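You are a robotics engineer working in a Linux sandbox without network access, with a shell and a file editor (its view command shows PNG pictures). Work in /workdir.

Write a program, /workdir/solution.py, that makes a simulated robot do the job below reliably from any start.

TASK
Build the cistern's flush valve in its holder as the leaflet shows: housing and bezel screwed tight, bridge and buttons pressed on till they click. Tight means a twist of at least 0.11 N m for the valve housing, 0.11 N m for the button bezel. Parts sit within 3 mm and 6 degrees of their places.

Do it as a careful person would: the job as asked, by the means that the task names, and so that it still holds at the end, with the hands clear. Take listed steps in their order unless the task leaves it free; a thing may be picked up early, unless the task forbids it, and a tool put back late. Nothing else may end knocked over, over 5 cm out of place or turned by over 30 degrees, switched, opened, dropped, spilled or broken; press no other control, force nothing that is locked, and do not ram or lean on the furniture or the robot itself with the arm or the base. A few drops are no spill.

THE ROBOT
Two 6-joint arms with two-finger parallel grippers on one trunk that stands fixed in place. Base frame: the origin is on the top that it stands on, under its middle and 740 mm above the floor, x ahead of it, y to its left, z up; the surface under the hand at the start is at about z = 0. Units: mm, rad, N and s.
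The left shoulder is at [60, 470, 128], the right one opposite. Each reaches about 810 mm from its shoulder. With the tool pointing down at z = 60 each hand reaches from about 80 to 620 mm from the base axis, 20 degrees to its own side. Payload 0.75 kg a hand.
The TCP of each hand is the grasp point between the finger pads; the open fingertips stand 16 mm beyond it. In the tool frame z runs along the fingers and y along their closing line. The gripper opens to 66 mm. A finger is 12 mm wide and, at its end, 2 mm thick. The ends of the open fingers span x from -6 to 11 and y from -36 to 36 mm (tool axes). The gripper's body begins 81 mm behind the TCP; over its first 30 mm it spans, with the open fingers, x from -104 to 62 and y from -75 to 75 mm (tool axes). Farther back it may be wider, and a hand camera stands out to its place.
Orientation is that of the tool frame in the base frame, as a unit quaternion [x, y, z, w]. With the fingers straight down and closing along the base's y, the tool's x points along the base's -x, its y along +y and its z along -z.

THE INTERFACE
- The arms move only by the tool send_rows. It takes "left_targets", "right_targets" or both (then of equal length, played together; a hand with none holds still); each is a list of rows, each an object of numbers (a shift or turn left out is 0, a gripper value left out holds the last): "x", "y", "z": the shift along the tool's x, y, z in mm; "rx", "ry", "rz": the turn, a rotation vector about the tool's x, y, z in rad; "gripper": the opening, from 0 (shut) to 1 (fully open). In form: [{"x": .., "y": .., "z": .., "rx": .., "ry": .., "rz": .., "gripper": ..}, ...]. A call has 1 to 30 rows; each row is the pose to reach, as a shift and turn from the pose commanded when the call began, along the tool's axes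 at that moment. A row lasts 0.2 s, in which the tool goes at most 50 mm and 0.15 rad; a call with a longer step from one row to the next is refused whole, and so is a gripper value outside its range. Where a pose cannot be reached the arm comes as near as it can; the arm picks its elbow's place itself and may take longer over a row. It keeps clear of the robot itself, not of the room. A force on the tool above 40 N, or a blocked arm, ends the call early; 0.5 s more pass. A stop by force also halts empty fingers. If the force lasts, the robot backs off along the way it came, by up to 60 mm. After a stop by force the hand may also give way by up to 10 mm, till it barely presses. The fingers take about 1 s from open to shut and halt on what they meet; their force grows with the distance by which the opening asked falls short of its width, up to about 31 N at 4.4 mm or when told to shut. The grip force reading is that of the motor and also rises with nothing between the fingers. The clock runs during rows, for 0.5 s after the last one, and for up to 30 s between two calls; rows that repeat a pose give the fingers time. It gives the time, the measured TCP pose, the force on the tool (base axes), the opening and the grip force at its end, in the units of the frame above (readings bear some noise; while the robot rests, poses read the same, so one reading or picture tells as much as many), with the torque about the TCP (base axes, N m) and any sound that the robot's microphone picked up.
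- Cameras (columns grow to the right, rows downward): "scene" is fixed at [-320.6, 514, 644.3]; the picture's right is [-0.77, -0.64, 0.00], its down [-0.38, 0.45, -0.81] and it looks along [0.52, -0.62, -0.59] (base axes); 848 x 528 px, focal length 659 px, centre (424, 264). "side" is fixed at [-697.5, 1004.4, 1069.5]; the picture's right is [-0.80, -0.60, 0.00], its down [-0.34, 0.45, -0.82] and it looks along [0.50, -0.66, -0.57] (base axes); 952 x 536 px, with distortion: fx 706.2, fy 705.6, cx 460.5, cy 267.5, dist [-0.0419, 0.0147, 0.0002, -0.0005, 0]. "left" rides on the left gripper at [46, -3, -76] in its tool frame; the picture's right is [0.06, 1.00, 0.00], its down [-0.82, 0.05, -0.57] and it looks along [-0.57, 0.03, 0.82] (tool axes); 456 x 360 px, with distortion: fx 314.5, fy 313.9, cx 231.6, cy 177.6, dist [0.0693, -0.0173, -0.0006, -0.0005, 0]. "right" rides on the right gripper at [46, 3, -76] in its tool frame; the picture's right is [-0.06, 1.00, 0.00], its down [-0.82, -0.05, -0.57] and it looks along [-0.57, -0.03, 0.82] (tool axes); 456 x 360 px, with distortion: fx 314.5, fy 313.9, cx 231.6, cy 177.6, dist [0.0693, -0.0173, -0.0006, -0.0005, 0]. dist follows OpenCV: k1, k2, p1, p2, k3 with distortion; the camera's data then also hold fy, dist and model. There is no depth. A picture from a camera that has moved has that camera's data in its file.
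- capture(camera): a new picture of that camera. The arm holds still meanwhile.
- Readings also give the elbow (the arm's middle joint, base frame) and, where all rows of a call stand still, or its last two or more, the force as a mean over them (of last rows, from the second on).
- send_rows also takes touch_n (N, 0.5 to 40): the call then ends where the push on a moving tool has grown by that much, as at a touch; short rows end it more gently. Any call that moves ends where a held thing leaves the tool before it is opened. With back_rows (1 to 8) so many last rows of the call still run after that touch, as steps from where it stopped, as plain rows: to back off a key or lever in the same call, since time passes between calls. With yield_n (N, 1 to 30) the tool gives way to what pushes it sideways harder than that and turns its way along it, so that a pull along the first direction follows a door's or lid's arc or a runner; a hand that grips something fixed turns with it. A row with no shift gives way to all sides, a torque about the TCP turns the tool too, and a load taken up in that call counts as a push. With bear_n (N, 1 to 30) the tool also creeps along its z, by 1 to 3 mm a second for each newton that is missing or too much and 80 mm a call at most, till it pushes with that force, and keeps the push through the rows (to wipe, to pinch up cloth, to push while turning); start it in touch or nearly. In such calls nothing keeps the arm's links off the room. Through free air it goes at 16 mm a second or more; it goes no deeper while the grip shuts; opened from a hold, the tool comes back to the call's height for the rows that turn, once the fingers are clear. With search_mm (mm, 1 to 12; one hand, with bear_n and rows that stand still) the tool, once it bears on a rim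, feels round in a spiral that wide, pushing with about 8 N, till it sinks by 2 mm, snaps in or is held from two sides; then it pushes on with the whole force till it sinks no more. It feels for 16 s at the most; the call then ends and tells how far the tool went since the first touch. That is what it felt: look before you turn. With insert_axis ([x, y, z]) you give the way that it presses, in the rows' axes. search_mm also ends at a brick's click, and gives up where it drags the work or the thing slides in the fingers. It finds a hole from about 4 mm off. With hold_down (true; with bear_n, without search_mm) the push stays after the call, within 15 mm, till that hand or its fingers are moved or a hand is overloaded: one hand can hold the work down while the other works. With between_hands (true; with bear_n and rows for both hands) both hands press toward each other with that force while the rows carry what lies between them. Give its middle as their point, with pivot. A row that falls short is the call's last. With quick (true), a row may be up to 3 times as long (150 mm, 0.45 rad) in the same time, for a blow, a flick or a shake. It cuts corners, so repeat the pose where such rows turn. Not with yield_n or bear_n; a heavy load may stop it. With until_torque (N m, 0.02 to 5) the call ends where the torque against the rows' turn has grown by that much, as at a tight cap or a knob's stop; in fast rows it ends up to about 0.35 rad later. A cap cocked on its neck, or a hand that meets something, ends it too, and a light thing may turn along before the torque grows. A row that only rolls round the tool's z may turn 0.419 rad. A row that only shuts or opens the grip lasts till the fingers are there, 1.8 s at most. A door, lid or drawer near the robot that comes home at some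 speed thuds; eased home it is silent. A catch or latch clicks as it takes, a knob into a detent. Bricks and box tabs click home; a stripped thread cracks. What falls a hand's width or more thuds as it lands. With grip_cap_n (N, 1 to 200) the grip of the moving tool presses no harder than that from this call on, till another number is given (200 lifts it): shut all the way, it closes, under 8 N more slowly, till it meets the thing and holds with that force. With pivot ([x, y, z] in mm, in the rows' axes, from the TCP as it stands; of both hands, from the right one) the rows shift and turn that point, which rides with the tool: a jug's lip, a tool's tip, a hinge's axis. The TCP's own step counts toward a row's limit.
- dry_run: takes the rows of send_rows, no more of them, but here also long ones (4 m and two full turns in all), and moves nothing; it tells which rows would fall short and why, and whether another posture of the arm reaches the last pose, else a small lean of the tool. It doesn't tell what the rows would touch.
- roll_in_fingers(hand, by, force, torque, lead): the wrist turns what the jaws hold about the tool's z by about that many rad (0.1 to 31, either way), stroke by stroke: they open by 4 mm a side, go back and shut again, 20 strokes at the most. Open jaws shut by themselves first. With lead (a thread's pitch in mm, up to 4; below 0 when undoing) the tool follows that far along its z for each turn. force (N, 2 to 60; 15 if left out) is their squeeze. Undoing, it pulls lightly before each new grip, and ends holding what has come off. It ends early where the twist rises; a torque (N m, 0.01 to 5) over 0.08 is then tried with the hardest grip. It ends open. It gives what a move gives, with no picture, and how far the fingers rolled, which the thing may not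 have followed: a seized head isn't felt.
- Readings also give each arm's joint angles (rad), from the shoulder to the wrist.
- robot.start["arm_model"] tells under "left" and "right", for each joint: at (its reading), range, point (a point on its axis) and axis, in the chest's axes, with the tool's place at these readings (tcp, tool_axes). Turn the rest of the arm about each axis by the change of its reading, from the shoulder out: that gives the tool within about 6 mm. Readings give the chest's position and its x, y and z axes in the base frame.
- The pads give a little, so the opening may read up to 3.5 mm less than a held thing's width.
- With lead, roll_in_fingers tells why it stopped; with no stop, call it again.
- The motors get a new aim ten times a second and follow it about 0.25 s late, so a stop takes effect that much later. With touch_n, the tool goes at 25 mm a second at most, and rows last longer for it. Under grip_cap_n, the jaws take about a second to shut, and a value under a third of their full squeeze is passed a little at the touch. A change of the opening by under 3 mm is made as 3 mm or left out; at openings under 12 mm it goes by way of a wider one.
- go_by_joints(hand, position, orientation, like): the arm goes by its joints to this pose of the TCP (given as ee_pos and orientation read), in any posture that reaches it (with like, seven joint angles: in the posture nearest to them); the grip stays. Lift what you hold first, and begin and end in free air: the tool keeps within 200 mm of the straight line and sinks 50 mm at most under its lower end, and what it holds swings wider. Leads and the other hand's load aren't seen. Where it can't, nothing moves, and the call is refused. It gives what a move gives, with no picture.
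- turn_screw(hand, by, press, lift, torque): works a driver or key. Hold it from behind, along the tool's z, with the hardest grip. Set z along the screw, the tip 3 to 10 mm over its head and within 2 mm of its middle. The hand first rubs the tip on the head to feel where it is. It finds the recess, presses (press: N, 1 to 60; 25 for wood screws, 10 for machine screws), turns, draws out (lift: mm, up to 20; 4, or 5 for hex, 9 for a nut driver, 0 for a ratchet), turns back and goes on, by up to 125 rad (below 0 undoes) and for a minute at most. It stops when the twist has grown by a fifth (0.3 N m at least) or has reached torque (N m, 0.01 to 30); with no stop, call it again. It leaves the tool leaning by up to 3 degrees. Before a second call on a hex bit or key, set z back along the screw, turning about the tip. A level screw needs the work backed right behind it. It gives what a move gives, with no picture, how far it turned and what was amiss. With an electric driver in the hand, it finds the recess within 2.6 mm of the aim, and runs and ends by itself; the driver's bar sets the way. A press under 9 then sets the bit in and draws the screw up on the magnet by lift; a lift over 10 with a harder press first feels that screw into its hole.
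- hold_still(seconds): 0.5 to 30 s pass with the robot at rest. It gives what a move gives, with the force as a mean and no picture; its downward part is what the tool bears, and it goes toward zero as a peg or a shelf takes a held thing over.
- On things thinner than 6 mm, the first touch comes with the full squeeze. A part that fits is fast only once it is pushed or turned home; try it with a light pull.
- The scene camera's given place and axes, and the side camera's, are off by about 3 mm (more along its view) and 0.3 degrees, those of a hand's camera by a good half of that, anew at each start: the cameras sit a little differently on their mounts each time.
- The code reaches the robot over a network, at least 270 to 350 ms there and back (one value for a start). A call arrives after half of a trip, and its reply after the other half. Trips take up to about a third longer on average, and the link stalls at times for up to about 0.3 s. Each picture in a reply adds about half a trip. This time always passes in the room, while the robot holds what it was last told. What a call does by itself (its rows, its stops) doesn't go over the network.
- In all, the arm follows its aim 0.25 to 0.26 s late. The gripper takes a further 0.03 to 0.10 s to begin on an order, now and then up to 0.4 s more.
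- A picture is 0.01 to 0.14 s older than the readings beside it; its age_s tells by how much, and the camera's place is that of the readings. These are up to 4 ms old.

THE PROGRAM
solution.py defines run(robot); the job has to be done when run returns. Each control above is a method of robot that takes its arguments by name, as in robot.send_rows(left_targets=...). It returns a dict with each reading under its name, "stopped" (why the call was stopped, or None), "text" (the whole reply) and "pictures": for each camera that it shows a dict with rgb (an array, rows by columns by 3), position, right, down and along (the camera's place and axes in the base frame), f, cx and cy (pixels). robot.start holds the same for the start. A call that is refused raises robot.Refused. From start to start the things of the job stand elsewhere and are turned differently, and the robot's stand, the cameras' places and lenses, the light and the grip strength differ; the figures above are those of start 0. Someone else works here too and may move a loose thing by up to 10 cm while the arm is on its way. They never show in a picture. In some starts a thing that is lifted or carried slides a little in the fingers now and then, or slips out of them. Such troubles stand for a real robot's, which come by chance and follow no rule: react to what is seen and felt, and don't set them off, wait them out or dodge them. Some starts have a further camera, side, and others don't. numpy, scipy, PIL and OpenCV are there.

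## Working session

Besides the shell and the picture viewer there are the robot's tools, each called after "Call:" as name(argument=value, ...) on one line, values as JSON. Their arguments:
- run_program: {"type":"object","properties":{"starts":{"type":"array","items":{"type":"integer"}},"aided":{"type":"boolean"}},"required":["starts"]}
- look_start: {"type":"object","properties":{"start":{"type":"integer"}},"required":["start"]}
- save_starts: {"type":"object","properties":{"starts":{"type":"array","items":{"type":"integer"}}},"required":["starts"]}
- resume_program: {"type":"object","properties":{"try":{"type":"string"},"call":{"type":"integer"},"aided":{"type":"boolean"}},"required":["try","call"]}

Start 0 reads:
time_s: 0.0
left_ee_pos: [285.5, 39.0, 275.3]
left_orientation: [0.004, 1.0, 0.008, -0.004]
left_ft_force: [0.5, -0.3, 0.9]
left_moment: [0.01, 0.01, -0.03]
left_width: 66.1
left_finger_force: 0.1
left_joint angles: [1.089, 0.627, 0.0, 0.463, 0.0, 2.07, 1.082]
left_elbow: [164.1, 271.0, 335.8]
right_ee_pos: [355.4, -284.5, 242.5]
right_orientation: [-0.001, 1.0, -0.004, -0.004]
right_ft_force: [-0.4, 0.1, -0.4]
right_moment: [-0.02, -0.03, -0.02]
right_width: 66.1
right_finger_force: 0.1
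right_joint angles: [0.562, -0.026, 0.0, 1.555, -0.002, 1.627, 0.56]
right_elbow: [103.9, -442.8, 430.0]
chest position: [0.1, 0.1, 128.2]
chest axes: [[1.0, 0.0, 0.0], [0.0, 1.0, 0.0], [0.0, 0.0, 1.0]]
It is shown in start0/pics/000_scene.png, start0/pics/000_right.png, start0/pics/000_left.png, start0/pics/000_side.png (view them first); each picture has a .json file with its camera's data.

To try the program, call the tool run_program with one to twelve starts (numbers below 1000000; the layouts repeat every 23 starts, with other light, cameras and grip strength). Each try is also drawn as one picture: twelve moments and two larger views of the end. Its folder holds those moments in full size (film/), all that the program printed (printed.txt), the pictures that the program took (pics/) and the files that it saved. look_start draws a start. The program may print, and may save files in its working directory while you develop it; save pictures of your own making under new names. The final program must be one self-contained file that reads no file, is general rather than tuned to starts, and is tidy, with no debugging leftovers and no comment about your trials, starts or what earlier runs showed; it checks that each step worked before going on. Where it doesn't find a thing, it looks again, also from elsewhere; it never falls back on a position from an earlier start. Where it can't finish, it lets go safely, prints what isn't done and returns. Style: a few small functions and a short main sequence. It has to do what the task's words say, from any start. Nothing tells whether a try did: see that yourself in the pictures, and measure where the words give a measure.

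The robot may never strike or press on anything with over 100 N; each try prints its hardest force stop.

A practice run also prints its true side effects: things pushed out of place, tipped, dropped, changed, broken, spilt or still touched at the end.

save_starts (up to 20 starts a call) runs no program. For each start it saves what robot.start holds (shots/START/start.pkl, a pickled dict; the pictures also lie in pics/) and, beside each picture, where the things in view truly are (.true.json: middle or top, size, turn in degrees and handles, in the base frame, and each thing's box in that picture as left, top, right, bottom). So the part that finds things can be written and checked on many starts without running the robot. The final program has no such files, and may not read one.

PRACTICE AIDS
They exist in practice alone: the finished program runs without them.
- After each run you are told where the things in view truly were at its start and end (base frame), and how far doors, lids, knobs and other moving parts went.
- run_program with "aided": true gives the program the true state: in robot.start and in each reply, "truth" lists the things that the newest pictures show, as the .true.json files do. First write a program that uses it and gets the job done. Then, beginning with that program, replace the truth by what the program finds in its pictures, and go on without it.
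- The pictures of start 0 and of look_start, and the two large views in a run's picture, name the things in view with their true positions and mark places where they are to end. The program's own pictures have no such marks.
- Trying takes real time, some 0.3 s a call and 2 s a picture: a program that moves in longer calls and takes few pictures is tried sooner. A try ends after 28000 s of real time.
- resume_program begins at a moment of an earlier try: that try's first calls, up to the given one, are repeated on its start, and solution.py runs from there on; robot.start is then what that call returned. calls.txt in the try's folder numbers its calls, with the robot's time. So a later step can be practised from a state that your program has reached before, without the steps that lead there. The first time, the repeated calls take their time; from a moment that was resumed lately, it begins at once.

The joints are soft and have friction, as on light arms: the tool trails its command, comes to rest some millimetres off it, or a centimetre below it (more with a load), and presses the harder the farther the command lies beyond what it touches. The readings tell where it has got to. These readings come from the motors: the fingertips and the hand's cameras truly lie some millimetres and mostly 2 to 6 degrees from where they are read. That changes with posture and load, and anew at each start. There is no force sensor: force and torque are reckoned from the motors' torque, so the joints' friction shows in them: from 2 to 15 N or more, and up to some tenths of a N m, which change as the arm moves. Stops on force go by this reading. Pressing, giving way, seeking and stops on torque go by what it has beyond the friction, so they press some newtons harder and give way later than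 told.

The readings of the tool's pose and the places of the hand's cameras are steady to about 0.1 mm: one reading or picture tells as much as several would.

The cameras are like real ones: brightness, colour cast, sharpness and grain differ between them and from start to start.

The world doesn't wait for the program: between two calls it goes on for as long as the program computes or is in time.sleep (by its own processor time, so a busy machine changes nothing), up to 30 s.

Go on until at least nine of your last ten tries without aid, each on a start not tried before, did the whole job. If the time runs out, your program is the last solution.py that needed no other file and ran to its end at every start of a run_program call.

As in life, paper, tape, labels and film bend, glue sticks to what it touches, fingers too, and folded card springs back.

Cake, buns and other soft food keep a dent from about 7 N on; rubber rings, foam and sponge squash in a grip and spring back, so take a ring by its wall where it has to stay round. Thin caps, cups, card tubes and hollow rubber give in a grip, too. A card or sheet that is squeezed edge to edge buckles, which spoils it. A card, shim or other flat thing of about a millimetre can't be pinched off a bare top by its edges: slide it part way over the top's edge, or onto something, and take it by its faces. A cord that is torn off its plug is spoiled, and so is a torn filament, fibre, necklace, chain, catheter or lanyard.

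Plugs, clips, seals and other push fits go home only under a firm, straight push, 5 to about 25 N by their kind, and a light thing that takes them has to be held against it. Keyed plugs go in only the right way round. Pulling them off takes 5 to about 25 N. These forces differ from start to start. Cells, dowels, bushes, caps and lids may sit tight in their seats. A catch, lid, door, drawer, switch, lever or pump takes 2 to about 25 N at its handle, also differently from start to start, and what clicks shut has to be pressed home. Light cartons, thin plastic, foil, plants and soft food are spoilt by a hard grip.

```bash
cd /workdir; ls -laR . | head -50; cat start0/pics/*.json; nproc; free -g; python3 -V; pip list 2>/dev/null
```

```text
.:
total 16
drwxr-xr-x  4 agent agent 4096 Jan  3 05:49 .
drwxr-xr-x 22 root  root  4096 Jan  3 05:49 ..
drwxr-xr-x  2 agent agent 4096 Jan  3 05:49 pics
drwxr-xr-x  3 agent agent 4096 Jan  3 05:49 start0

./pics:
total 8
drwxr-xr-x 2 agent agent 4096 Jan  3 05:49 .
drwxr-xr-x 4 agent agent 4096 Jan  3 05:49 ..

./start0:
total 12
drwxr-xr-x 3 agent agent 4096 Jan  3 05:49 .
drwxr-xr-x 4 agent agent 4096 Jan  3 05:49 ..
drwxr-xr-x 2 agent agent 4096 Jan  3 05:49 pics

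./start0/pics:
total 1900
drwxr-xr-x 2 agent agent   4096 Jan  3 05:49 .
drwxr-xr-x 3 agent agent   4096 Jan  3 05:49 ..
-rw-r--r-- 1 agent agent    274 Jan  1  1970 000_left.json
-rw-r--r-- 1 agent agent 221979 Jan  1  1970 000_left.png
-rw-r--r-- 1 agent agent    278 Jan  1  1970 000_right.json
-rw-r--r-- 1 agent agent 185242 Jan  1  1970 000_right.png
-rw-r--r-- 1 agent agent    197 Jan  1  1970 000_scene.json
-rw-r--r-- 1 agent agent 731069 Jan  1  1970 000_scene.png
-rw-r--r-- 1 agent agent    278 Jan  1  1970 000_side.json
-rw-r--r-- 1 agent agent 770770 Jan  1  1970 000_side.png
{"position": [238.6, 35.0, 351.6], "right": [-0.0534, 0.9985, 0.0156], "down": [0.8216, 0.0351, 0.5691], "along": [0.5676, 0.0432, -0.8222], "f": 314.5, "cx": 231.6, "cy": 177.6, "fy": 313.9, "dist": [0.0693, -0.0173, -0.0006, -0.0005, 0], "model": "radial", "age_s": 0.046}{"position": [310.4, -281.1, 318.4], "right": [0.0584, 0.9982, -0.0094], "down": [0.8222, -0.0427, 0.5676], "along": [0.5662, -0.0409, -0.8233], "f": 314.5, "cx": 231.6, "cy": 177.6, "fy": 313.9, "dist": [0.0693, -0.0173, -0.0006, -0.0005, 0], "model": "radial", "age_s": 0.023}{"position": [-320.6, 514.0, 644.3], "right": [-0.7674, -0.6411, 0.0], "down": [-0.3783, 0.4529, -0.8073], "along": [0.5176, -0.6196, -0.5901], "f": 658.6, "cx": 424.0, "cy": 264.0, "age_s": 0.036}{"position": [-697.5, 1004.4, 1069.5], "right": [-0.7984, -0.6021, 0.0], "down": [-0.3419, 0.4534, -0.8232], "along": [0.4956, -0.6572, -0.5678], "f": 706.2, "cx": 460.5, "cy": 267.5, "fy": 705.6, "dist": [-0.0419, 0.0147, 0.0002, -0.0005, 0], "model": "radial", "age_s": 0.022}2
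               total        used        free      shared  buff/cache   available
Mem:               3           0           3           0           0           3
Swap:              0           0           0
Python 3.13.15
```

View /workdir/start0/pics/000_scene.png

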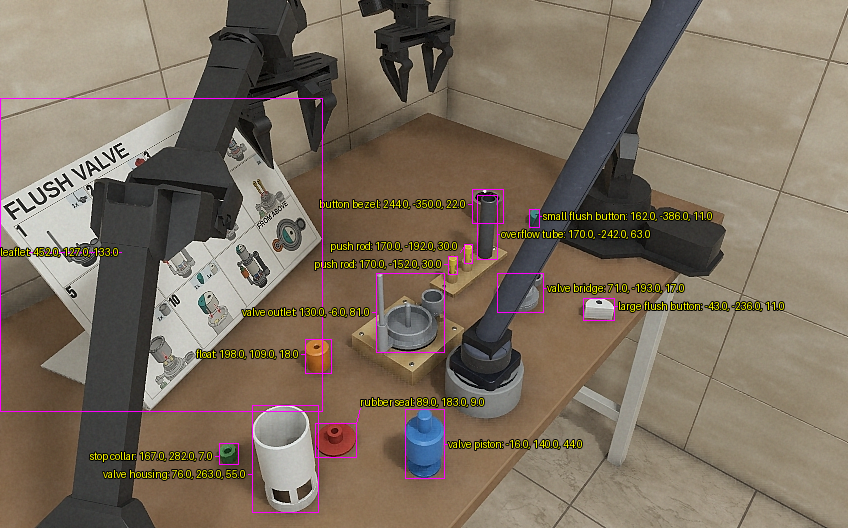

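View /workdir/start0/pics/000_right.png

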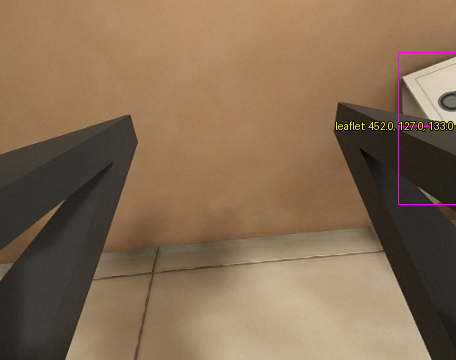

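View /workdir/start0/pics/000_left.png

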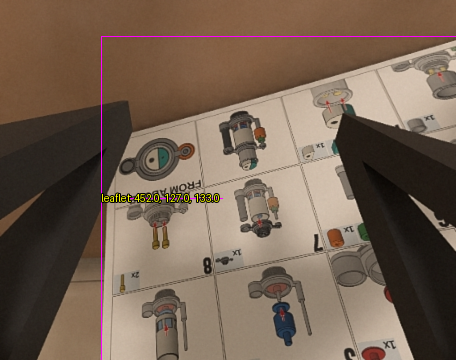

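View /workdir/start0/pics/000_side.png

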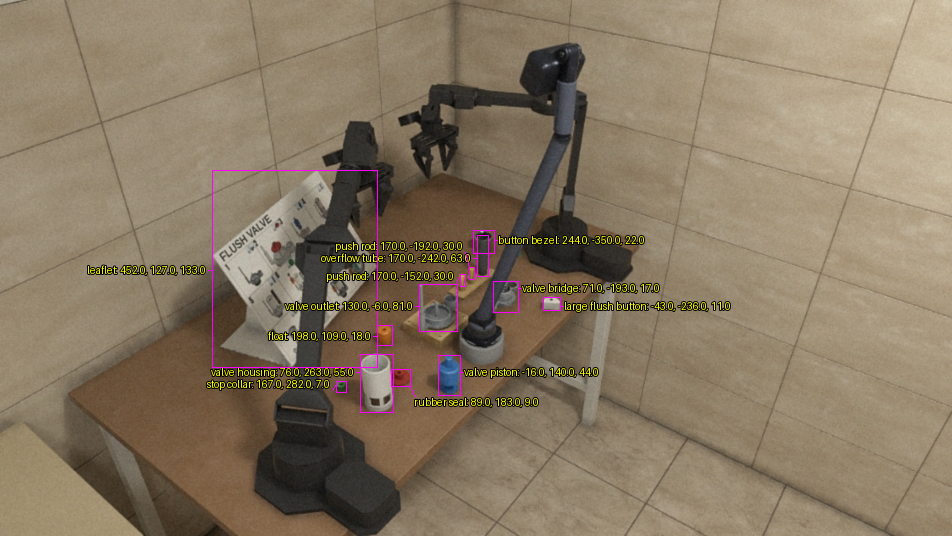

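Call:
save_starts(starts=[0,1,2,3,4,5,6,7,8,9,10,11,12,13,14,15,16,17,18,19])

```text
shots/0: start.pkl, pics/000_scene.true.json, pics/000_right.true.json, pics/000_left.true.json, pics/000_side.true.json
shots/1: start.pkl, pics/000_scene.true.json, pics/000_right.true.json, pics/000_left.true.json, pics/000_side.true.json
shots/2: start.pkl, pics/000_scene.true.json, pics/000_right.true.json, pics/000_left.true.json, pics/000_side.true.json
shots/3: start.pkl, pics/000_scene.true.json, pics/000_right.true.json, pics/000_left.true.json, pics/000_side.true.json
shots/4: start.pkl, pics/000_scene.true.json, pics/000_right.true.json, pics/000_left.true.json, pics/000_side.true.json
shots/5: start.pkl, pics/000_scene.true.json, pics/000_right.true.json, pics/000_left.true.json, pics/000_side.true.json
shots/6: start.pkl, pics/000_scene.true.json, pics/000_right.true.json, pics/000_left.true.json, pics/000_side.true.json
shots/7: start.pkl, pics/000_scene.true.json, pics/000_right.true.json, pics/000_left.true.json, pics/000_side.true.json
shots/8: start.pkl, pics/000_scene.true.json, pics/000_right.true.json, pics/000_left.true.json, pics/000_side.true.json
shots/9: start.pkl, pics/000_scene.true.json, pics/000_right.true.json, pics/000_left.true.json, pics/000_side.true.json
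shots/10: start.pkl, pics/000_scene.true.json, pics/000_right.true.json, pics/000_left.true.json, pics/000_side.true.json
shots/11: start.pkl, pics/000_scene.true.json, pics/000_right.true.json, pics/000_left.true.json, pics/000_side.true.json
shots/12: start.pkl, pics/000_scene.true.json, pics/000_right.true.json, pics/000_left.true.json, pics/000_side.true.json
shots/13: start.pkl, pics/000_scene.true.json, pics/000_right.true.json, pics/000_left.true.json, pics/000_side.true.json
shots/14: start.pkl, pics/000_scene.true.json, pics/000_right.true.json, pics/000_left.true.json, pics/000_side.true.json
shots/15: start.pkl, pics/000_scene.true.json, pics/000_right.true.json, pics/000_left.true.json, pics/000_side.true.json
shots/16: start.pkl, pics/000_scene.true.json, pics/000_right.true.json, pics/000_left.true.json, pics/000_side.true.json
shots/17: start.pkl, pics/000_scene.true.json, pics/000_right.true.json, pics/000_left.true.json, pics/000_side.true.json
shots/18: start.pkl, pics/000_scene.true.json, pics/000_right.true.json, pics/000_left.true.json, pics/000_side.true.json
shots/19: start.pkl, pics/000_scene.true.json, pics/000_right.true.json, pics/000_left.true.json, pics/000_side.true.json
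```

Call:
save_starts(starts=[20,21,22,23,24,25,26,27,28,29,30,31,32,33,34,35,36,37,38,39])

```text
shots/20: start.pkl, pics/000_scene.true.json, pics/000_right.true.json, pics/000_left.true.json, pics/000_side.true.json
shots/21: start.pkl, pics/000_scene.true.json, pics/000_right.true.json, pics/000_left.true.json, pics/000_side.true.json
shots/22: start.pkl, pics/000_scene.true.json, pics/000_right.true.json, pics/000_left.true.json, pics/000_side.true.json
shots/23: start.pkl, pics/000_scene.true.json, pics/000_right.true.json, pics/000_left.true.json, pics/000_side.true.json
shots/24: start.pkl, pics/000_scene.true.json, pics/000_right.true.json, pics/000_left.true.json, pics/000_side.true.json
shots/25: start.pkl, pics/000_scene.true.json, pics/000_right.true.json, pics/000_left.true.json, pics/000_side.true.json
shots/26: start.pkl, pics/000_scene.true.json, pics/000_right.true.json, pics/000_left.true.json, pics/000_side.true.json
shots/27: start.pkl, pics/000_scene.true.json, pics/000_right.true.json, pics/000_left.true.json, pics/000_side.true.json
shots/28: start.pkl, pics/000_scene.true.json, pics/000_right.true.json, pics/000_left.true.json, pics/000_side.true.json
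shots/29: start.pkl, pics/000_scene.true.json, pics/000_right.true.json, pics/000_left.true.json, pics/000_side.true.json
shots/30: start.pkl, pics/000_scene.true.json, pics/000_right.true.json, pics/000_left.true.json, pics/000_side.true.json
shots/31: start.pkl, pics/000_scene.true.json, pics/000_right.true.json, pics/000_left.true.json, pics/000_side.true.json
shots/32: start.pkl, pics/000_scene.true.json, pics/000_right.true.json, pics/000_left.true.json, pics/000_side.true.json
shots/33: start.pkl, pics/000_scene.true.json, pics/000_right.true.json, pics/000_left.true.json, pics/000_side.true.json
shots/34: start.pkl, pics/000_scene.true.json, pics/000_right.true.json, pics/000_left.true.json, pics/000_side.true.json
shots/35: start.pkl, pics/000_scene.true.json, pics/000_right.true.json, pics/000_left.true.json, pics/000_side.true.json
shots/36: start.pkl, pics/000_scene.true.json, pics/000_right.true.json, pics/000_left.true.json, pics/000_side.true.json
shots/37: start.pkl, pics/000_scene.true.json, pics/000_right.true.json, pics/000_left.true.json, pics/000_side.true.json
shots/38: start.pkl, pics/000_scene.true.json, pics/000_right.true.json, pics/000_left.true.json, pics/000_side.true.json
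shots/39: start.pkl, pics/000_scene.true.json, pics/000_right.true.json, pics/000_left.true.json, pics/000_side.true.json
```

```bash
cd /workdir; ls shots/0 shots/0/pics; cat shots/0/pics/000_scene.true.json; echo; python3 -c "
import pickle
s=pickle.load(open('shots/0/start.pkl','rb'))
for k,v in s.items():
    if k=='pictures':
        for c,p in v.items(): print(c,{a:(b.shape if a=='rgb' else b) for a,b in p.items()})
    else: print(k,v)
"; python3 -c "
import numpy, scipy, cv2, PIL; print(numpy.__version__, scipy.__version__, cv2.__version__, PIL.__version__)"; python3 -c "help('modules')" 2>/dev/null | tail -80; which gcc g++ cc clang
```

```text
shots/0:
pics
start.pkl

shots/0/pics:
000_left.json
000_left.png
000_left.true.json
000_right.json
000_right.png
000_right.true.json
000_scene.json
000_scene.png
000_scene.true.json
000_side.json
000_side.png
000_side.true.json
{"time_s": 0.0, "things": [{"name": "rubber seal", "centre": [89.0, 183.0, 9.0], "size": [49.0, 49.0, 18.0], "yaw": -86.0, "tilt": 0, "foot_top_z": [0.0, 18.0], "box": [315, 423, 356, 457]}, {"name": "valve piston", "centre": [-16.0, 140.0, 44.0], "size": [44.0, 44.0, 88.0], "yaw": -103.0, "tilt": 0, "foot_top_z": [0.0, 88.0], "box": [405, 409, 444, 478]}, {"name": "overflow tube", "centre": [170.0, -242.0, 63.0], "size": [25.0, 25.0, 110.0], "yaw": -90.0, "tilt": 0, "foot_top_z": [8.0, 118.0], "box": [477, 195, 497, 259]}, {"name": "float", "centre": [198.0, 109.0, 18.0], "size": [32.0, 32.0, 36.0], "yaw": -89.0, "tilt": 0, "foot_top_z": [0.0, 36.0], "box": [305, 339, 331, 373]}, {"name": "stop collar", "centre": [167.0, 282.0, 7.0], "size": [20.0, 20.0, 14.0], "yaw": -62.0, "tilt": 0, "foot_top_z": [0.0, 14.0], "box": [219, 443, 238, 464]}, {"name": "push rod", "centre": [170.0, -152.0, 30.0],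 "size": [13.0, 13.0, 44.0], "yaw": -90.0, "tilt": 0, "foot_top_z": [8.0, 52.0], "box": [448, 256, 457, 274]}, {"name": "push rod", "centre": [170.0, -192.0, 30.0], "size": [13.0, 13.0, 44.0], "yaw": -90.0, "tilt": 0, "foot_top_z": [8.0, 52.0], "box": [464, 244, 472, 263]}, {"name": "valve housing", "centre": [76.0, 263.0, 55.0], "size": [58.0, 58.0, 110.0], "yaw": -92.0, "tilt": 0, "foot_top_z": [0.0, 110.0], "box": [252, 405, 318, 512]}, {"name": "valve bridge", "centre": [71.0, -193.0, 17.0], "size": [131.0, 65.0, 34.0], "yaw": -82.0, "tilt": 0, "foot_top_z": [0.0, 34.0], "box": [497, 273, 543, 312]}, {"name": "button bezel", "centre": [244.0, -350.0, 22.0], "size": [56.0, 56.0, 44.0], "yaw": -86.0, "tilt": 0, "foot_top_z": [0.0, 44.0], "box": [472, 189, 503, 223]}, {"name": "large flush button", "centre": [-43.0, -236.0, 11.0], "size": [24.0, 42.0, 22.0], "yaw": -56.0, "tilt": 0, "foot_top_z": [0.0, 22.0], "box": [583, 298, 614, 320]}, {"name": "small flush button", "centre": [162.0, -386.0, 11.0], "size": [18.0, 41.0, 22.0], "yaw": -129.0, "tilt": 0, "foot_top_z": [0.0, 22.0], "box": [529, 209, 539, 227]}, {"name": "leaflet", "centre": [452.0, 127.0, 133.0], "size": [420.0, 193.0, 265.0], "yaw": -74.0, "tilt": 0, "foot_top_z": [0.0, 265.0], "box": [0, 98, 322, 411]}, {"name": "valve outlet", "centre": [130.0, -6.0, 81.0], "size": [129.0, 82.0, 157.0], "yaw": -90.0, "tilt": 0, "foot_top_z": [2.0, 159.0], "box": [376, 273, 444, 352]}]}
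stopped None
text time_s: 0.0
left_ee_pos: [285.5, 39.0, 275.3]
left_orientation: [0.004, 1.0, 0.008, -0.004]
left_ft_force: [0.5, -0.3, 0.9]
left_moment: [0.01, 0.01, -0.03]
left_width: 66.1
left_finger_force: 0.1
left_joint angles: [1.089, 0.627, 0.0, 0.463, 0.0, 2.07, 1.082]
left_elbow: [164.1, 271.0, 335.8]
right_ee_pos: [355.4, -284.5, 242.5]
right_orientation: [-0.001, 1.0, -0.004, -0.004]
right_ft_force: [-0.4, 0.1, -0.4]
right_moment: [-0.02, -0.03, -0.02]
right_width: 66.1
right_finger_force: 0.1
right_joint angles: [0.562, -0.026, 0.0, 1.555, -0.002, 1.627, 0.56]
right_elbow: [103.9, -442.8, 430.0]
chest position: [0.1, 0.1, 128.2]
chest axes: [[1.0, 0.0, 0.0], [0.0, 1.0, 0.0], [0.0, 0.0, 1.0]]
time_s 0.0
left_ee_pos [285.5, 39.0, 275.3]
left_orientation [0.004, 1.0, 0.008, -0.004]
left_ft_force [0.5, -0.3, 0.9]
left_moment [0.01, 0.01, -0.03]
left_width 66.1
left_finger_force 0.1
left_joint angles [1.089, 0.627, 0.0, 0.463, 0.0, 2.07, 1.082]
left_elbow [164.1, 271.0, 335.8]
right_ee_pos [355.4, -284.5, 242.5]
right_orientation [-0.001, 1.0, -0.004, -0.004]
right_ft_force [-0.4, 0.1, -0.4]
right_moment [-0.02, -0.03, -0.02]
right_width 66.1
right_finger_force 0.1
right_joint angles [0.562, -0.026, 0.0, 1.555, -0.002, 1.627, 0.56]
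right_elbow [103.9, -442.8, 430.0]
chest position [0.1, 0.1, 128.2]
chest axes [[1.0, 0.0, 0.0], [0.0, 1.0, 0.0], [0.0, 0.0, 1.0]]
scene {'position': array([-320.6,  514. ,  644.3]), 'right': array([-0.7674, -0.6411,  0.    ]), 'down': array([-0.3783,  0.4529, -0.8073]), 'along': array([ 0.5176, -0.6196, -0.5901]), 'f': 658.6, 'cx': 424.0, 'cy': 264.0, 'age_s': 0.036, 'rgb': (528, 848, 3)}
right {'position': array([ 310.4, -281.1,  318.4]), 'right': array([ 0.0584,  0.9982, -0.0094]), 'down': array([ 0.8222, -0.0427,  0.5676]), 'along': array([ 0.5662, -0.0409, -0.8233]), 'f': 314.5, 'cx': 231.6, 'cy': 177.6, 'fy': 313.9, 'dist': array([ 0.0693, -0.0173, -0.0006, -0.0005,  0.    ]), 'model': 'radial', 'age_s': 0.023, 'rgb': (360, 456, 3)}
left {'position': array([238.6,  35. , 351.6]), 'right': array([-0.0534,  0.9985,  0.0156]), 'down': array([0.8216, 0.0351, 0.5691]), 'along': array([ 0.5676,  0.0432, -0.8222]), 'f': 314.5, 'cx': 231.6, 'cy': 177.6, 'fy': 313.9, 'dist': array([ 0.0693, -0.0173, -0.0006, -0.0005,  0.    ]), 'model': 'radial', 'age_s': 0.046, 'rgb': (360, 456, 3)}
side {'position': array([-697.5, 1004.4, 1069.5]), 'right': array([-0.7984, -0.6021,  0.    ]), 'down': array([-0.3419,  0.4534, -0.8232]), 'along': array([ 0.4956, -0.6572, -0.5678]), 'f': 706.2, 'cx': 460.5, 'cy': 267.5, 'fy': 705.6, 'dist': array([-0.0419,  0.0147,  0.0002, -0.0005,  0.    ]), 'model': 'radial', 'age_s': 0.022, 'rgb': (536, 952, 3)}
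arm_model {'left': {'at': [1.08891, 0.6264, 0.0, 0.46321, 0.00052, 2.06944, 1.08176], 'range': [[-3.05433, 3.05433], [-1.81514, 1.22173], [0.0, 0.0], [0.03491, 3.10669], [-3.05433, 3.05433], [-1.8326, 2.19911], [-3.05433, 3.05433]], 'point': [[60.0, 470.0, -48.0], [60.0, 470.0, 0.0], [60.0, 470.0, 0.0], [163.9, 271.4, 208.2], [246.1, 114.3, 300.7], [287.1, 35.8, 347.0], [286.3, 37.4, 242.3]], 'axis': [[0.0, 0.0, -1.0], [0.8861, 0.4635, 0.0], [0.0, 0.0, 0.0], [0.8861, 0.4635, 0.0], [-0.4109, 0.7854, -0.4629], [0.8862, 0.4633, -0.0005], [0.0085, -0.0152, 0.9998]], 'slides': [False, False, False, False, False, False, False], 'tcp': [285.5, 38.8, 147.3], 'tool_axes': [[-0.9999, 0.0065, 0.0078], [0.0066, 0.9999, 0.0151], [-0.0077, 0.0152, -0.9999]]}, 'right': {'at': [0.562, -0.02653, 0.0, 1.55491, -0.00227, 1.62665, 0.5599], 'range': [[-3.05433, 3.05433], [-1.81514, 1.22173], [0.0, 0.0], [0.03491, 3.10669], [-3.05433, 3.05433], [-1.8326, 2.19911], [-3.05433, 3.05433]], 'point': [[60.0, -470.0, -48.0], [60.0, -470.0, 0.0], [60.0, -470.0, 0.0], [103.7, -442.5, 301.5], [272.7, -336.0, 310.0], [357.3, -282.8, 314.2], [356.2, -283.7, 209.5]], 'axis': [[0.0, 0.0, 1.0], [-0.5329, 0.8462, 0.0], [0.0, 0.0, 0.0], [-0.5329, 0.8462, 0.0], [0.8454, 0.5324, 0.0424], [-0.5328, 0.8462, -0.0022], [-0.0102, -0.0091, -0.9999]], 'slides': [False, False, False, False, False, False, False], 'tcp': [355.3, -284.6, 114.5], 'tool_axes': [[-1.0, -0.0012, 0.0094], [-0.0013, 1.0, -0.0091], [-0.0094, -0.0091, -0.9999]]}}
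2.3.5 1.16.1 4.12.0 12.3.0
__future__          _string             fileinput           resource
__hello__           _strptime           fnmatch             rlcompleter
__phello__          _struct             fractions           robot_link
_abc                _suggestions        fsspec              runpy
_aix_support        _symtable           ftplib              sched
_android_support    _sysconfig          functools           scipy
_apple_support      _sysconfigdata__linux_x86_64-linux-gnu gc                  secrets
_ast                _testbuffer         genericpath         select
_asyncio            _testcapi           getopt              selectors
_bisect             _testclinic         getpass             shelve
_blake2             _testclinic_limited gettext             shlex
_bz2                _testexternalinspection glfw                shutil
_codecs             _testimportmultiple glob                signal
_codecs_cn          _testinternalcapi   graphlib            site
_codecs_hk          _testlimitedcapi    grp                 smtplib
_codecs_iso2022     _testmultiphase     gzip                socket
_codecs_jp          _testsinglephase    hashlib             socketserver
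_codecs_kr          _thread             heapq               sqlite3
_codecs_tw          _threading_local    hmac                sre_compile
_collections        _tokenize           html                sre_constants
_collections_abc    _tracemalloc        http                sre_parse
_colorize           _typing             idlelib             ssl
_compat_pickle      _uuid               imaplib             stat
_compression        _warnings           importlib           statistics
_contextvars        _weakref            importlib_resources string
_csv                _weakrefset         inspect             stringprep
_ctypes             _xxtestfuzz         io                  struct
_ctypes_test        _zoneinfo           ipaddress           subprocess
_curses             abc                 itertools           symtable
_curses_panel       absl                json                sys
_datetime           antigravity         keyword             sysconfig
_dbm                argparse            linecache           syslog
_decimal            array               locale              tabnanny
_elementtree        ast                 logging             tarfile
_functools          asyncio             lzma                tempfile
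_gdbm               atexit              mailbox             termios
_hashlib            base64              marshal             test
_heapq              bdb                 math                textwrap
_imp                binascii            mimetypes           this
_interpchannels     bisect              mmap                threading
_interpqueues       builtins            modulefinder        time
_interpreters       bz2                 mujoco              timeit
_io                 cProfile            multiprocessing     tkinter
_ios_support        calendar            netrc               token
_json               cmath               ntpath              tokenize
_locale             cmd                 nturl2path          tomllib
_lsprof             code                numbers             trace
_lzma               codecs              numpy               traceback
_markupbase         codeop              opcode              tracemalloc
_md5                collections         operator            tty
_multibytecodec     colorsys            optparse            turtle
_multiprocessing    compileall          os                  turtledemo
_opcode             concurrent          pathlib             types
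_opcode_metadata    configparser        pdb                 typing
_operator           contextlib          pickle              typing_extensions
_osx_support        contextvars         pickletools         unicodedata
_pickle             copy                pkgutil             unittest
_posixshmem         copyreg             platform            urllib
_posixsubprocess    csv                 plistlib            uuid
_py_abc             ctypes              poplib              venv
_pydatetime         curses              posix               warnings
_pydecimal          cv2                 posixpath           wave
_pyio               dataclasses         pprint              weakref
_pylong             datetime            profile             webbrowser
_pyrepl             dbm                 pstats              wsgiref
_queue              decimal             pty                 xml
_random             difflib             pwd                 xmlrpc
_sha1               dis                 py_compile          xxlimited
_sha2               doctest             pyclbr              xxlimited_35
_sha3               email               pydoc               xxsubtype
_signal             encodings           pydoc_data          zipapp
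_sitebuiltins       ensurepip           pyexpat             zipfile
_socket             enum                queue               zipimport
_sqlite3            errno               quopri              zipp
_sre                etils               random              zlib
_ssl                faulthandler        re                  zoneinfo

Enter any module name to get more help.  Or, type "modules spam" to search
for modules whose name or summary contain the string "spam".
which: no gcc in (/usr/local/sbin:/usr/local/bin:/usr/sbin:/usr/bin:/sbin:/bin)
which: no g++ in (/usr/local/sbin:/usr/local/bin:/usr/sbin:/usr/bin:/sbin:/bin)
which: no cc in (/usr/local/sbin:/usr/local/bin:/usr/sbin:/usr/bin:/sbin:/bin)
which: no clang in (/usr/local/sbin:/usr/local/bin:/usr/sbin:/usr/bin:/sbin:/bin)
```

```bash
cd /workdir; mkdir -p dev; cat > dev/common.py <<'EOF'
import json, pickle, glob, os, numpy as np, cv2
def truth(s):
    T={}
    for f in sorted(glob.glob(f'/workdir/shots/{s}/pics/*.true.json')):
        for t in json.load(open(f))['things']:
            n=t['name']
            if n=='push rod':
                n='rod %d %d'%tuple(t['centre'][:2])
            T[n]=t
    return T
def start(s):
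    return pickle.load(open(f'/workdir/shots/{s}/start.pkl','rb'))
EOF
cd dev; python3 -c "
from common import *
for s in range(26):
    T=truth(s); S=start(s)
    print(s, list(S['pictures']), S['left_ee_pos'], S['right_ee_pos'], S['chest position'], S['pictures']['scene']['position'],S['pictures']['scene']['f'],S['pictures']['scene']['rgb'].shape,S['pictures']['left']['f'],S['pictures']['left']['rgb'].shape, S['arm_model']['left']['point'][0],S['arm_model']['right']['point'][0])
    print('   ', '; '.join('%s %d,%d y%d'%(n.split()[-1] if 'button' not in n.split()[-1] else n.split()[0],*t['centre'][:2],t['yaw']) for n,t in sorted(T.items())))
"
```

```text
0 ['scene', 'right', 'left', 'side'] [285.5, 39.0, 275.3] [355.4, -284.5, 242.5] [0.1, 0.1, 128.2] [-320.6  514.   644.3] 658.6 (528, 848, 3) 314.5 (360, 456, 3) [60.0, 470.0, -48.0] [60.0, -470.0, -48.0]
    bezel 244,-350 y-86; float 198,109 y-89; large -43,-236 y-56; leaflet 452,127 y-74; tube 170,-242 y-90; -152 170,-152 y-90; -192 170,-192 y-90; seal 89,183 y-86; small 162,-386 y-129; collar 167,282 y-62; bridge 71,-193 y-82; housing 76,263 y-92; outlet 130,-6 y-90; piston -16,140 y-103
1 ['scene', 'right', 'left', 'side'] [287.1, 25.7, 239.8] [298.2, -188.9, 273.9] [0.0, 0.1, 128.1] [-351.9 -527.1  692.5] 628.5 (528, 848, 3) 314.5 (360, 456, 3) [60.0, 470.0, -48.0] [60.0, -470.0, -48.0]
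    bezel 134,-332 y-101; float 130,194 y-121; large -20,-277 y-113; leaflet 393,-124 y-102; tube 170,-242 y-90; -152 170,-152 y-90; -192 170,-192 y-90; seal 233,150 y-77; small 90,-267 y-69; collar 147,324 y-56; bridge 36,-161 y-72; housing 17,285 y-76; outlet 130,-5 y-90; piston 30,156 y-74
2 ['scene', 'right', 'left', 'side'] [346.6, 64.6, 239.6] [440.8, -410.0, 241.5] [-0.1, -0.0, 128.1] [-269.6 -620.6  778.3] 663.0 (528, 848, 3) 314.5 (360, 456, 3) [60.0, 470.0, -48.0] [60.0, -470.0, -48.0]
    bezel 228,-311 y-52; float 144,185 y-92; large 29,-281 y-76; leaflet 356,2 y-93; tube 170,-242 y-90; -152 170,-152 y-90; -192 170,-192 y-90; seal 117,111 y-64; small 45,-348 y-128; collar 178,363 y-96; bridge 56,-170 y-89; housing 99,257 y-81; outlet 130,-6 y-90; piston 18,129 y-98
3 ['scene', 'right', 'left', 'side'] [280.6, 216.0, 287.8] [286.7, -29.9, 239.8] [-0.0, -0.1, 128.1] [-164.2  397.1  909.9] 582.5 (528, 848, 3) 314.5 (360, 456, 3) [60.0, 470.0, -48.0] [60.0, -470.0, -48.0]
    bezel 54,318 y121; float 135,-258 y62; large 209,181 y134; tube 130,242 y90; 152 130,152 y90; 192 130,192 y90; seal 20,-114 y116; small 251,361 y46; collar 221,-371 y57; bridge 315,175 y106; housing 266,-284 y123; outlet 170,5 y90; piston 196,-139 y86
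4 ['scene', 'right', 'left', 'side'] [396.3, 469.7, 265.9] [324.1, -263.4, 271.6] [0.1, -0.1, 127.9] [-462.1 -551.2  662.5] 621.8 (528, 848, 3) 314.5 (360, 456, 3) [60.0, 470.0, -48.0] [60.0, -470.0, -48.0]
    bezel 207,-362 y-60; float 209,143 y-89; large 41,-254 y-57; leaflet 381,-64 y-97; tube 170,-242 y-90; -152 170,-152 y-90; -192 170,-192 y-90; seal 217,82 y-86; small -12,-329 y-112; collar 228,271 y-85; bridge 27,-138 y-83; housing 11,305 y-123; outlet 130,-6 y-90; piston 80,130 y-71
5 ['scene', 'right', 'left', 'side'] [287.7, 16.6, 240.1] [382.5, -328.1, 241.8] [0.1, -0.1, 127.9] [-451.2  527.9  619. ] 690.4 (528, 848, 3) 314.5 (360, 456, 3) [60.0, 470.0, -48.0] [60.0, -470.0, -48.0]
    bezel 295,-336 y-99; float 129,125 y-70; large 142,-320 y-82; leaflet 466,29 y-85; tube 170,-242 y-90; -152 170,-152 y-90; -192 170,-192 y-90; seal 252,48 y-117; small 68,-300 y-122; collar 92,350 y-60; bridge 70,-159 y-75; housing -18,248 y-89; outlet 130,-6 y-90; piston 49,178 y-79
6 ['scene', 'right', 'left', 'side'] [297.2, 190.7, 262.4] [350.2, -41.8, 233.8] [0.0, -0.0, 127.8] [518.2 520.7 818.6] 627.9 (528, 848, 3) 314.5 (360, 456, 3) [60.0, 470.0, -48.0] [60.0, -470.0, -48.0]
    bezel 162,335 y64; float 203,-228 y107; large 318,229 y129; tube 130,242 y90; 152 130,152 y90; 192 130,192 y90; seal 101,-121 y114; small 325,291 y93; collar 26,-321 y107; bridge 270,109 y93; housing 292,-272 y70; outlet 170,5 y90; piston 212,-102 y73
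7 ['scene', 'right', 'left', 'side'] [287.4, 25.7, 240.2] [364.5, -313.4, 270.8] [-0.1, 0.0, 127.8] [-345.5 1095.8 1302.4] 725.3 (528, 848, 3) 314.5 (360, 456, 3) [60.0, 470.0, -48.0] [60.0, -470.0, -48.0]
    bezel 282,-285 y-98; float 165,188 y-124; large 71,-307 y-49; leaflet 380,4 y-101; tube 170,-242 y-90; -152 170,-152 y-90; -192 170,-192 y-90; seal 61,111 y-87; small 181,-378 y-87; collar 239,278 y-109; bridge -17,-131 y-84; housing 29,318 y-60; outlet 130,-5 y-90; piston 26,204 y-63
8 ['scene', 'right', 'left', 'side'] [292.6, 197.4, 271.0] [348.3, -59.1, 240.5] [0.1, 0.1, 128.0] [-212.5 -484.4  827. ] 617.7 (528, 848, 3) 314.5 (360, 456, 3) [60.0, 470.0, -48.0] [60.0, -470.0, -48.0]
    bezel 199,-266 y-83; float 102,275 y-112; large -39,-164 y-77; leaflet 383,-73 y-80; tube 170,-192 y-90; -102 170,-102 y-90; -142 170,-142 y-90; seal 119,197 y-62; small 26,-272 y-88; collar 276,394 y-93; bridge 64,-149 y-85; housing -20,196 y-126; outlet 130,45 y-90; piston 44,104 y-86
9 ['scene', 'right', 'left', 'side'] [349.0, 51.5, 240.1] [303.1, -180.9, 241.5] [0.0, 0.0, 128.0] [-232.3 -465.9  864.6] 603.1 (528, 848, 3) 314.5 (360, 456, 3) [60.0, 470.0, -48.0] [60.0, -470.0, -48.0]
    bezel 190,-349 y-79; float 221,240 y-122; large -10,-285 y-110; leaflet 395,-58 y-101; tube 170,-242 y-90; -152 170,-152 y-90; -192 170,-192 y-90; seal 209,119 y-118; small 81,-329 y-105; collar 233,363 y-53; bridge 24,-170 y-59; housing 14,264 y-87; outlet 130,-6 y-90; piston -28,95 y-115
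10 ['scene', 'right', 'left', 'side'] [300.6, 469.8, 324.3] [280.1, -311.3, 337.2] [0.0, -0.0, 127.9] [552.1 506.6 904.6] 725.3 (528, 848, 3) 314.5 (360, 456, 3) [60.0, 470.0, -48.0] [60.0, -470.0, -48.0]
    bezel 34,259 y72; float 132,-269 y120; large 177,228 y92; tube 130,142 y90; 52 130,52 y90; 92 130,92 y90; seal 217,-239 y96; small 252,193 y100; collar 192,-372 y67; bridge 302,100 y89; housing 267,-392 y112; outlet 170,-94 y90; piston 297,-185 y88
11 ['scene', 'right', 'left', 'side'] [283.1, 53.5, 269.0] [335.7, -248.5, 267.0] [0.1, -0.0, 127.9] [-349.1  693.8 1048.1] 725.3 (528, 848, 3) 314.5 (360, 456, 3) [60.0, 470.0, -48.0] [60.0, -470.0, -48.0]
    bezel 278,-307 y-125; float 262,220 y-65; large 20,-297 y-61; leaflet 473,112 y-93; tube 170,-242 y-90; -152 170,-152 y-90; -192 170,-192 y-90; seal 157,136 y-61; small 91,-326 y-92; collar 185,223 y-129; bridge 34,-163 y-65; housing 31,264 y-101; outlet 130,-5 y-90; piston -26,127 y-90
12 ['scene', 'right', 'left', 'side'] [321.7, 143.8, 240.9] [327.3, -132.4, 241.0] [-0.0, 0.0, 128.1] [-373.7  400.6  842.8] 632.0 (528, 848, 3) 314.5 (360, 456, 3) [60.0, 470.0, -48.0] [60.0, -470.0, -48.0]
    bezel 139,-301 y-57; float 158,291 y-56; large 33,-265 y-90; leaflet 362,42 y-83; tube 170,-192 y-90; -102 170,-102 y-90; -142 170,-142 y-90; seal 40,101 y-68; small 61,-325 y-83; collar 259,321 y-96; bridge -5,-137 y-72; housing -16,307 y-83; outlet 130,44 y-90; piston 68,187 y-112
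13 ['scene', 'right', 'left', 'side'] [343.0, 79.8, 240.6] [276.7, -219.9, 309.6] [-0.1, 0.0, 128.0] [-242.4  894.2  939.2] 725.3 (528, 848, 3) 314.5 (360, 456, 3) [60.0, 470.0, -48.0] [60.0, -470.0, -48.0]
    bezel 217,-362 y-118; float 305,212 y-73; large 86,-173 y-90; leaflet 386,-121 y-95; tube 170,-242 y-90; -152 170,-152 y-90; -192 170,-192 y-90; seal 175,146 y-79; small 100,-339 y-75; collar 271,328 y-88; bridge -6,-159 y-84; housing 40,315 y-80; outlet 130,-5 y-90; piston 100,181 y-91
14 ['scene', 'right', 'left', 'side'] [288.5, 9.2, 240.3] [280.3, -377.6, 278.4] [0.1, 0.1, 128.4] [-733.7  545.2  792.1] 725.3 (528, 848, 3) 314.5 (360, 456, 3) [60.0, 470.0, -48.0] [60.0, -470.0, -48.0]
    bezel 229,-371 y-66; float 227,128 y-101; large -15,-286 y-106; leaflet 429,7 y-79; tube 170,-292 y-90; -202 170,-202 y-90; -242 170,-242 y-90; seal 143,101 y-66; small 78,-309 y-91; collar 242,269 y-81; bridge 28,-175 y-97; housing 75,198 y-119; outlet 130,-55 y-90; piston -13,90 y-65
15 ['scene', 'right', 'left', 'side'] [272.3, 94.6, 279.3] [313.7, -161.5, 241.7] [0.0, -0.0, 128.1] [-281.6 -614.2  671.6] 570.0 (528, 848, 3) 314.5 (360, 456, 3) [60.0, 470.0, -48.0] [60.0, -470.0, -48.0]
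    bezel 249,-301 y-90; float 233,233 y-58; large 58,-284 y-64; leaflet 435,-104 y-82; tube 170,-242 y-90; -152 170,-152 y-90; -192 170,-192 y-90; seal 73,148 y-102; small 17,-351 y-106; collar 119,227 y-71; bridge -16,-137 y-82; housing -15,222 y-93; outlet 130,-6 y-90; piston -29,114 y-79
16 ['scene', 'right', 'left', 'side'] [280.5, 65.7, 271.4] [332.6, -252.3, 242.2] [-0.0, -0.1, 128.0] [-265.6  550.  1179.8] 725.3 (528, 848, 3) 314.5 (360, 456, 3) [60.0, 470.0, -48.0] [60.0, -470.0, -48.0]
    bezel 186,-363 y-52; float 201,210 y-114; large 85,-249 y-76; leaflet 390,71 y-99; tube 170,-242 y-90; -152 170,-152 y-90; -192 170,-192 y-90; seal 121,172 y-98; small 20,-318 y-108; collar 35,210 y-92; bridge -16,-178 y-76; housing 52,274 y-113; outlet 130,-6 y-90; piston -22,130 y-64
17 ['scene', 'right', 'left', 'side'] [348.1, 53.2, 239.9] [283.0, -210.8, 317.3] [0.1, 0.0, 128.0] [-264.9  491.6  808.5] 550.0 (528, 848, 3) 314.5 (360, 456, 3) [60.0, 470.0, -48.0] [60.0, -470.0, -48.0]
    bezel 237,-367 y-89; float 52,276 y-55; large -41,-275 y-80; leaflet 444,90 y-89; tube 170,-242 y-90; -152 170,-152 y-90; -192 170,-192 y-90; seal 142,172 y-80; small 82,-333 y-117; collar 180,297 y-62; bridge -15,-172 y-74; housing -27,268 y-62; outlet 130,-6 y-90; piston 64,118 y-67
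18 ['scene', 'right', 'left', 'side'] [348.5, 52.2, 240.2] [308.1, -172.2, 294.6] [-0.1, -0.1, 128.0] [-493.2  475.7 1130.1] 725.3 (528, 848, 3) 314.5 (360, 456, 3) [60.0, 470.0, -48.0] [60.0, -470.0, -48.0]
    bezel 284,-323 y-120; float 200,179 y-103; large 72,-304 y-103; leaflet 390,16 y-78; tube 170,-242 y-90; -152 170,-152 y-90; -192 170,-192 y-90; seal 118,160 y-54; small 154,-332 y-80; collar 154,269 y-51; bridge 50,-159 y-70; housing 61,276 y-105; outlet 130,-6 y-90; piston 20,117 y-88
19 ['scene', 'right', 'left', 'side'] [348.3, 57.2, 240.1] [291.3, -299.7, 294.4] [-0.1, -0.0, 127.8] [-369.6 -440.7  781.1] 628.5 (528, 848, 3) 314.5 (360, 456, 3) [60.0, 470.0, -48.0] [60.0, -470.0, -48.0]
    bezel 151,-353 y-57; float 165,186 y-95; large 57,-271 y-99; leaflet 388,99 y-104; tube 170,-242 y-90; -152 170,-152 y-90; -192 170,-192 y-90; seal 128,124 y-77; small 4,-337 y-124; collar 81,349 y-103; bridge -5,-132 y-66; housing 57,254 y-102; outlet 130,-5 y-90; piston -25,141 y-66
20 ['scene', 'right', 'left', 'side'] [394.6, 469.9, 202.9] [313.0, -458.9, 356.5] [-0.1, 0.1, 128.0] [-465.5  415.7  860.9] 693.7 (528, 848, 3) 314.5 (360, 456, 3) [60.0, 470.0, -48.0] [60.0, -470.0, -48.0]
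    bezel 227,-412 y-101; float 123,157 y-104; large 89,-266 y-99; tube 170,-292 y-90; -202 170,-202 y-90; -242 170,-242 y-90; seal 171,60 y-115; small 83,-315 y-121; collar 110,318 y-98; bridge 9,-145 y-69; housing 23,262 y-111; piston 52,96 y-101
21 ['scene', 'right', 'left', 'side'] [310.7, 167.1, 241.0] [332.0, -118.0, 240.4] [-0.1, 0.1, 127.9] [-177.  -463.4  880.1] 564.3 (528, 848, 3) 314.5 (360, 456, 3) [60.0, 470.0, -48.0] [60.0, -470.0, -48.0]
    bezel 139,-295 y-97; float 156,187 y-87; large -35,-176 y-51; leaflet 374,-22 y-80; tube 170,-192 y-90; -102 170,-102 y-90; -142 170,-142 y-90; seal 88,199 y-113; small -30,-339 y-117; collar 26,333 y-112; bridge 69,-133 y-94; housing 88,317 y-97; outlet 130,44 y-90; piston -26,121 y-102
22 ['scene', 'right', 'left', 'side'] [346.1, 66.8, 240.5] [322.3, -266.2, 287.2] [0.1, 0.0, 128.1] [-526.9  570.6 1072.5] 725.3 (528, 848, 3) 314.5 (360, 456, 3) [60.0, 470.0, -48.0] [60.0, -470.0, -48.0]
    bezel 238,-303 y-94; float 184,149 y-70; large 54,-309 y-75; leaflet 354,130 y-82; tube 170,-242 y-90; -152 170,-152 y-90; -192 170,-192 y-90; seal 113,165 y-119; small -40,-309 y-135; collar 152,354 y-99; bridge 47,-191 y-83; housing 66,326 y-126; outlet 130,-6 y-90; piston -8,166 y-113
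23 ['scene', 'right', 'left', 'side'] [286.7, 30.1, 240.2] [403.1, -351.7, 241.9] [0.1, -0.1, 128.0] [-351.   467.5  666.5] 660.2 (528, 848, 3) 314.5 (360, 456, 3) [60.0, 470.0, -48.0] [60.0, -470.0, -48.0]
    bezel 244,-350 y-86; float 198,109 y-89; large -43,-236 y-56; leaflet 452,127 y-74; tube 170,-242 y-90; -152 170,-152 y-90; -192 170,-192 y-90; seal 89,183 y-86; small 162,-386 y-129; collar 167,282 y-62; bridge 71,-193 y-82; housing 76,263 y-92; outlet 130,-6 y-90; piston -16,140 y-103
24 ['scene', 'right', 'left', 'side'] [349.2, 51.2, 240.1] [319.3, -270.1, 275.6] [0.1, -0.1, 127.9] [-451.5 -623.3 1056. ] 725.3 (528, 848, 3) 314.5 (360, 456, 3) [60.0, 470.0, -48.0] [60.0, -470.0, -48.0]
    bezel 134,-332 y-101; float 130,194 y-121; large -20,-277 y-113; leaflet 393,-124 y-102; tube 170,-242 y-90; -152 170,-152 y-90; -192 170,-192 y-90; seal 233,150 y-77; small 90,-267 y-69; collar 147,324 y-56; bridge 36,-161 y-72; housing 17,285 y-76; outlet 130,-5 y-90; piston 30,156 y-74
25 ['scene', 'right', 'left', 'side'] [344.8, 75.2, 240.2] [313.9, -276.1, 302.9] [0.1, 0.0, 128.0] [-225.6  431.9  875.9] 601.0 (528, 848, 3) 314.5 (360, 456, 3) [60.0, 470.0, -48.0] [60.0, -470.0, -48.0]
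    bezel 228,-310 y-52; float 144,185 y-92; large 29,-281 y-76; leaflet 356,2 y-93; tube 170,-242 y-90; -152 170,-152 y-90; -192 170,-192 y-90; seal 117,111 y-64; small 45,-348 y-128; collar 178,363 y-96; bridge 56,-170 y-89; housing 99,257 y-81; outlet 130,-5 y-90; piston 18,129 y-98
```

```bash
cd /workdir/dev; python3 -c "
from common import *
ims=[cv2.resize(cv2.imread(f'../shots/{s}/pics/000_scene.png'),(636,396),interpolation=cv2.INTER_AREA) for s in range(1,10)]
cv2.imwrite('m.png',np.vstack([np.hstack(ims[i:i+3]) for i in (0,3,6)]))
import collections
sz=collections.defaultdict(set)
for s in range(40):
    for n,t in truth(s).items(): sz[t['name']].add((tuple(t['size']),tuple(t['foot_top_z']),t['tilt']))
for k,v in sz.items(): print(k,v)
"
```

```text
rubber seal {((49.0, 49.0, 18.0), (0.0, 18.0), 0)}
valve piston {((44.0, 44.0, 88.0), (0.0, 88.0), 0)}
overflow tube {((25.0, 25.0, 110.0), (8.0, 118.0), 0)}
float {((32.0, 32.0, 36.0), (0.0, 36.0), 0)}
stop collar {((20.0, 20.0, 14.0), (0.0, 14.0), 0)}
push rod {((13.0, 13.0, 44.0), (8.0, 52.0), 0)}
valve housing {((58.0, 58.0, 110.0), (0.0, 110.0), 0)}
valve bridge {((131.0, 65.0, 34.0), (0.0, 34.0), 0)}
button bezel {((56.0, 56.0, 44.0), (0.0, 44.0), 0)}
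large flush button {((24.0, 42.0, 22.0), (0.0, 22.0), 0)}
small flush button {((18.0, 41.0, 22.0), (0.0, 22.0), 0)}
leaflet {((420.0, 193.0, 265.0), (0.0, 265.0), 0)}
valve outlet {((129.0, 82.0, 157.0), (2.0, 159.0), 0)}
```

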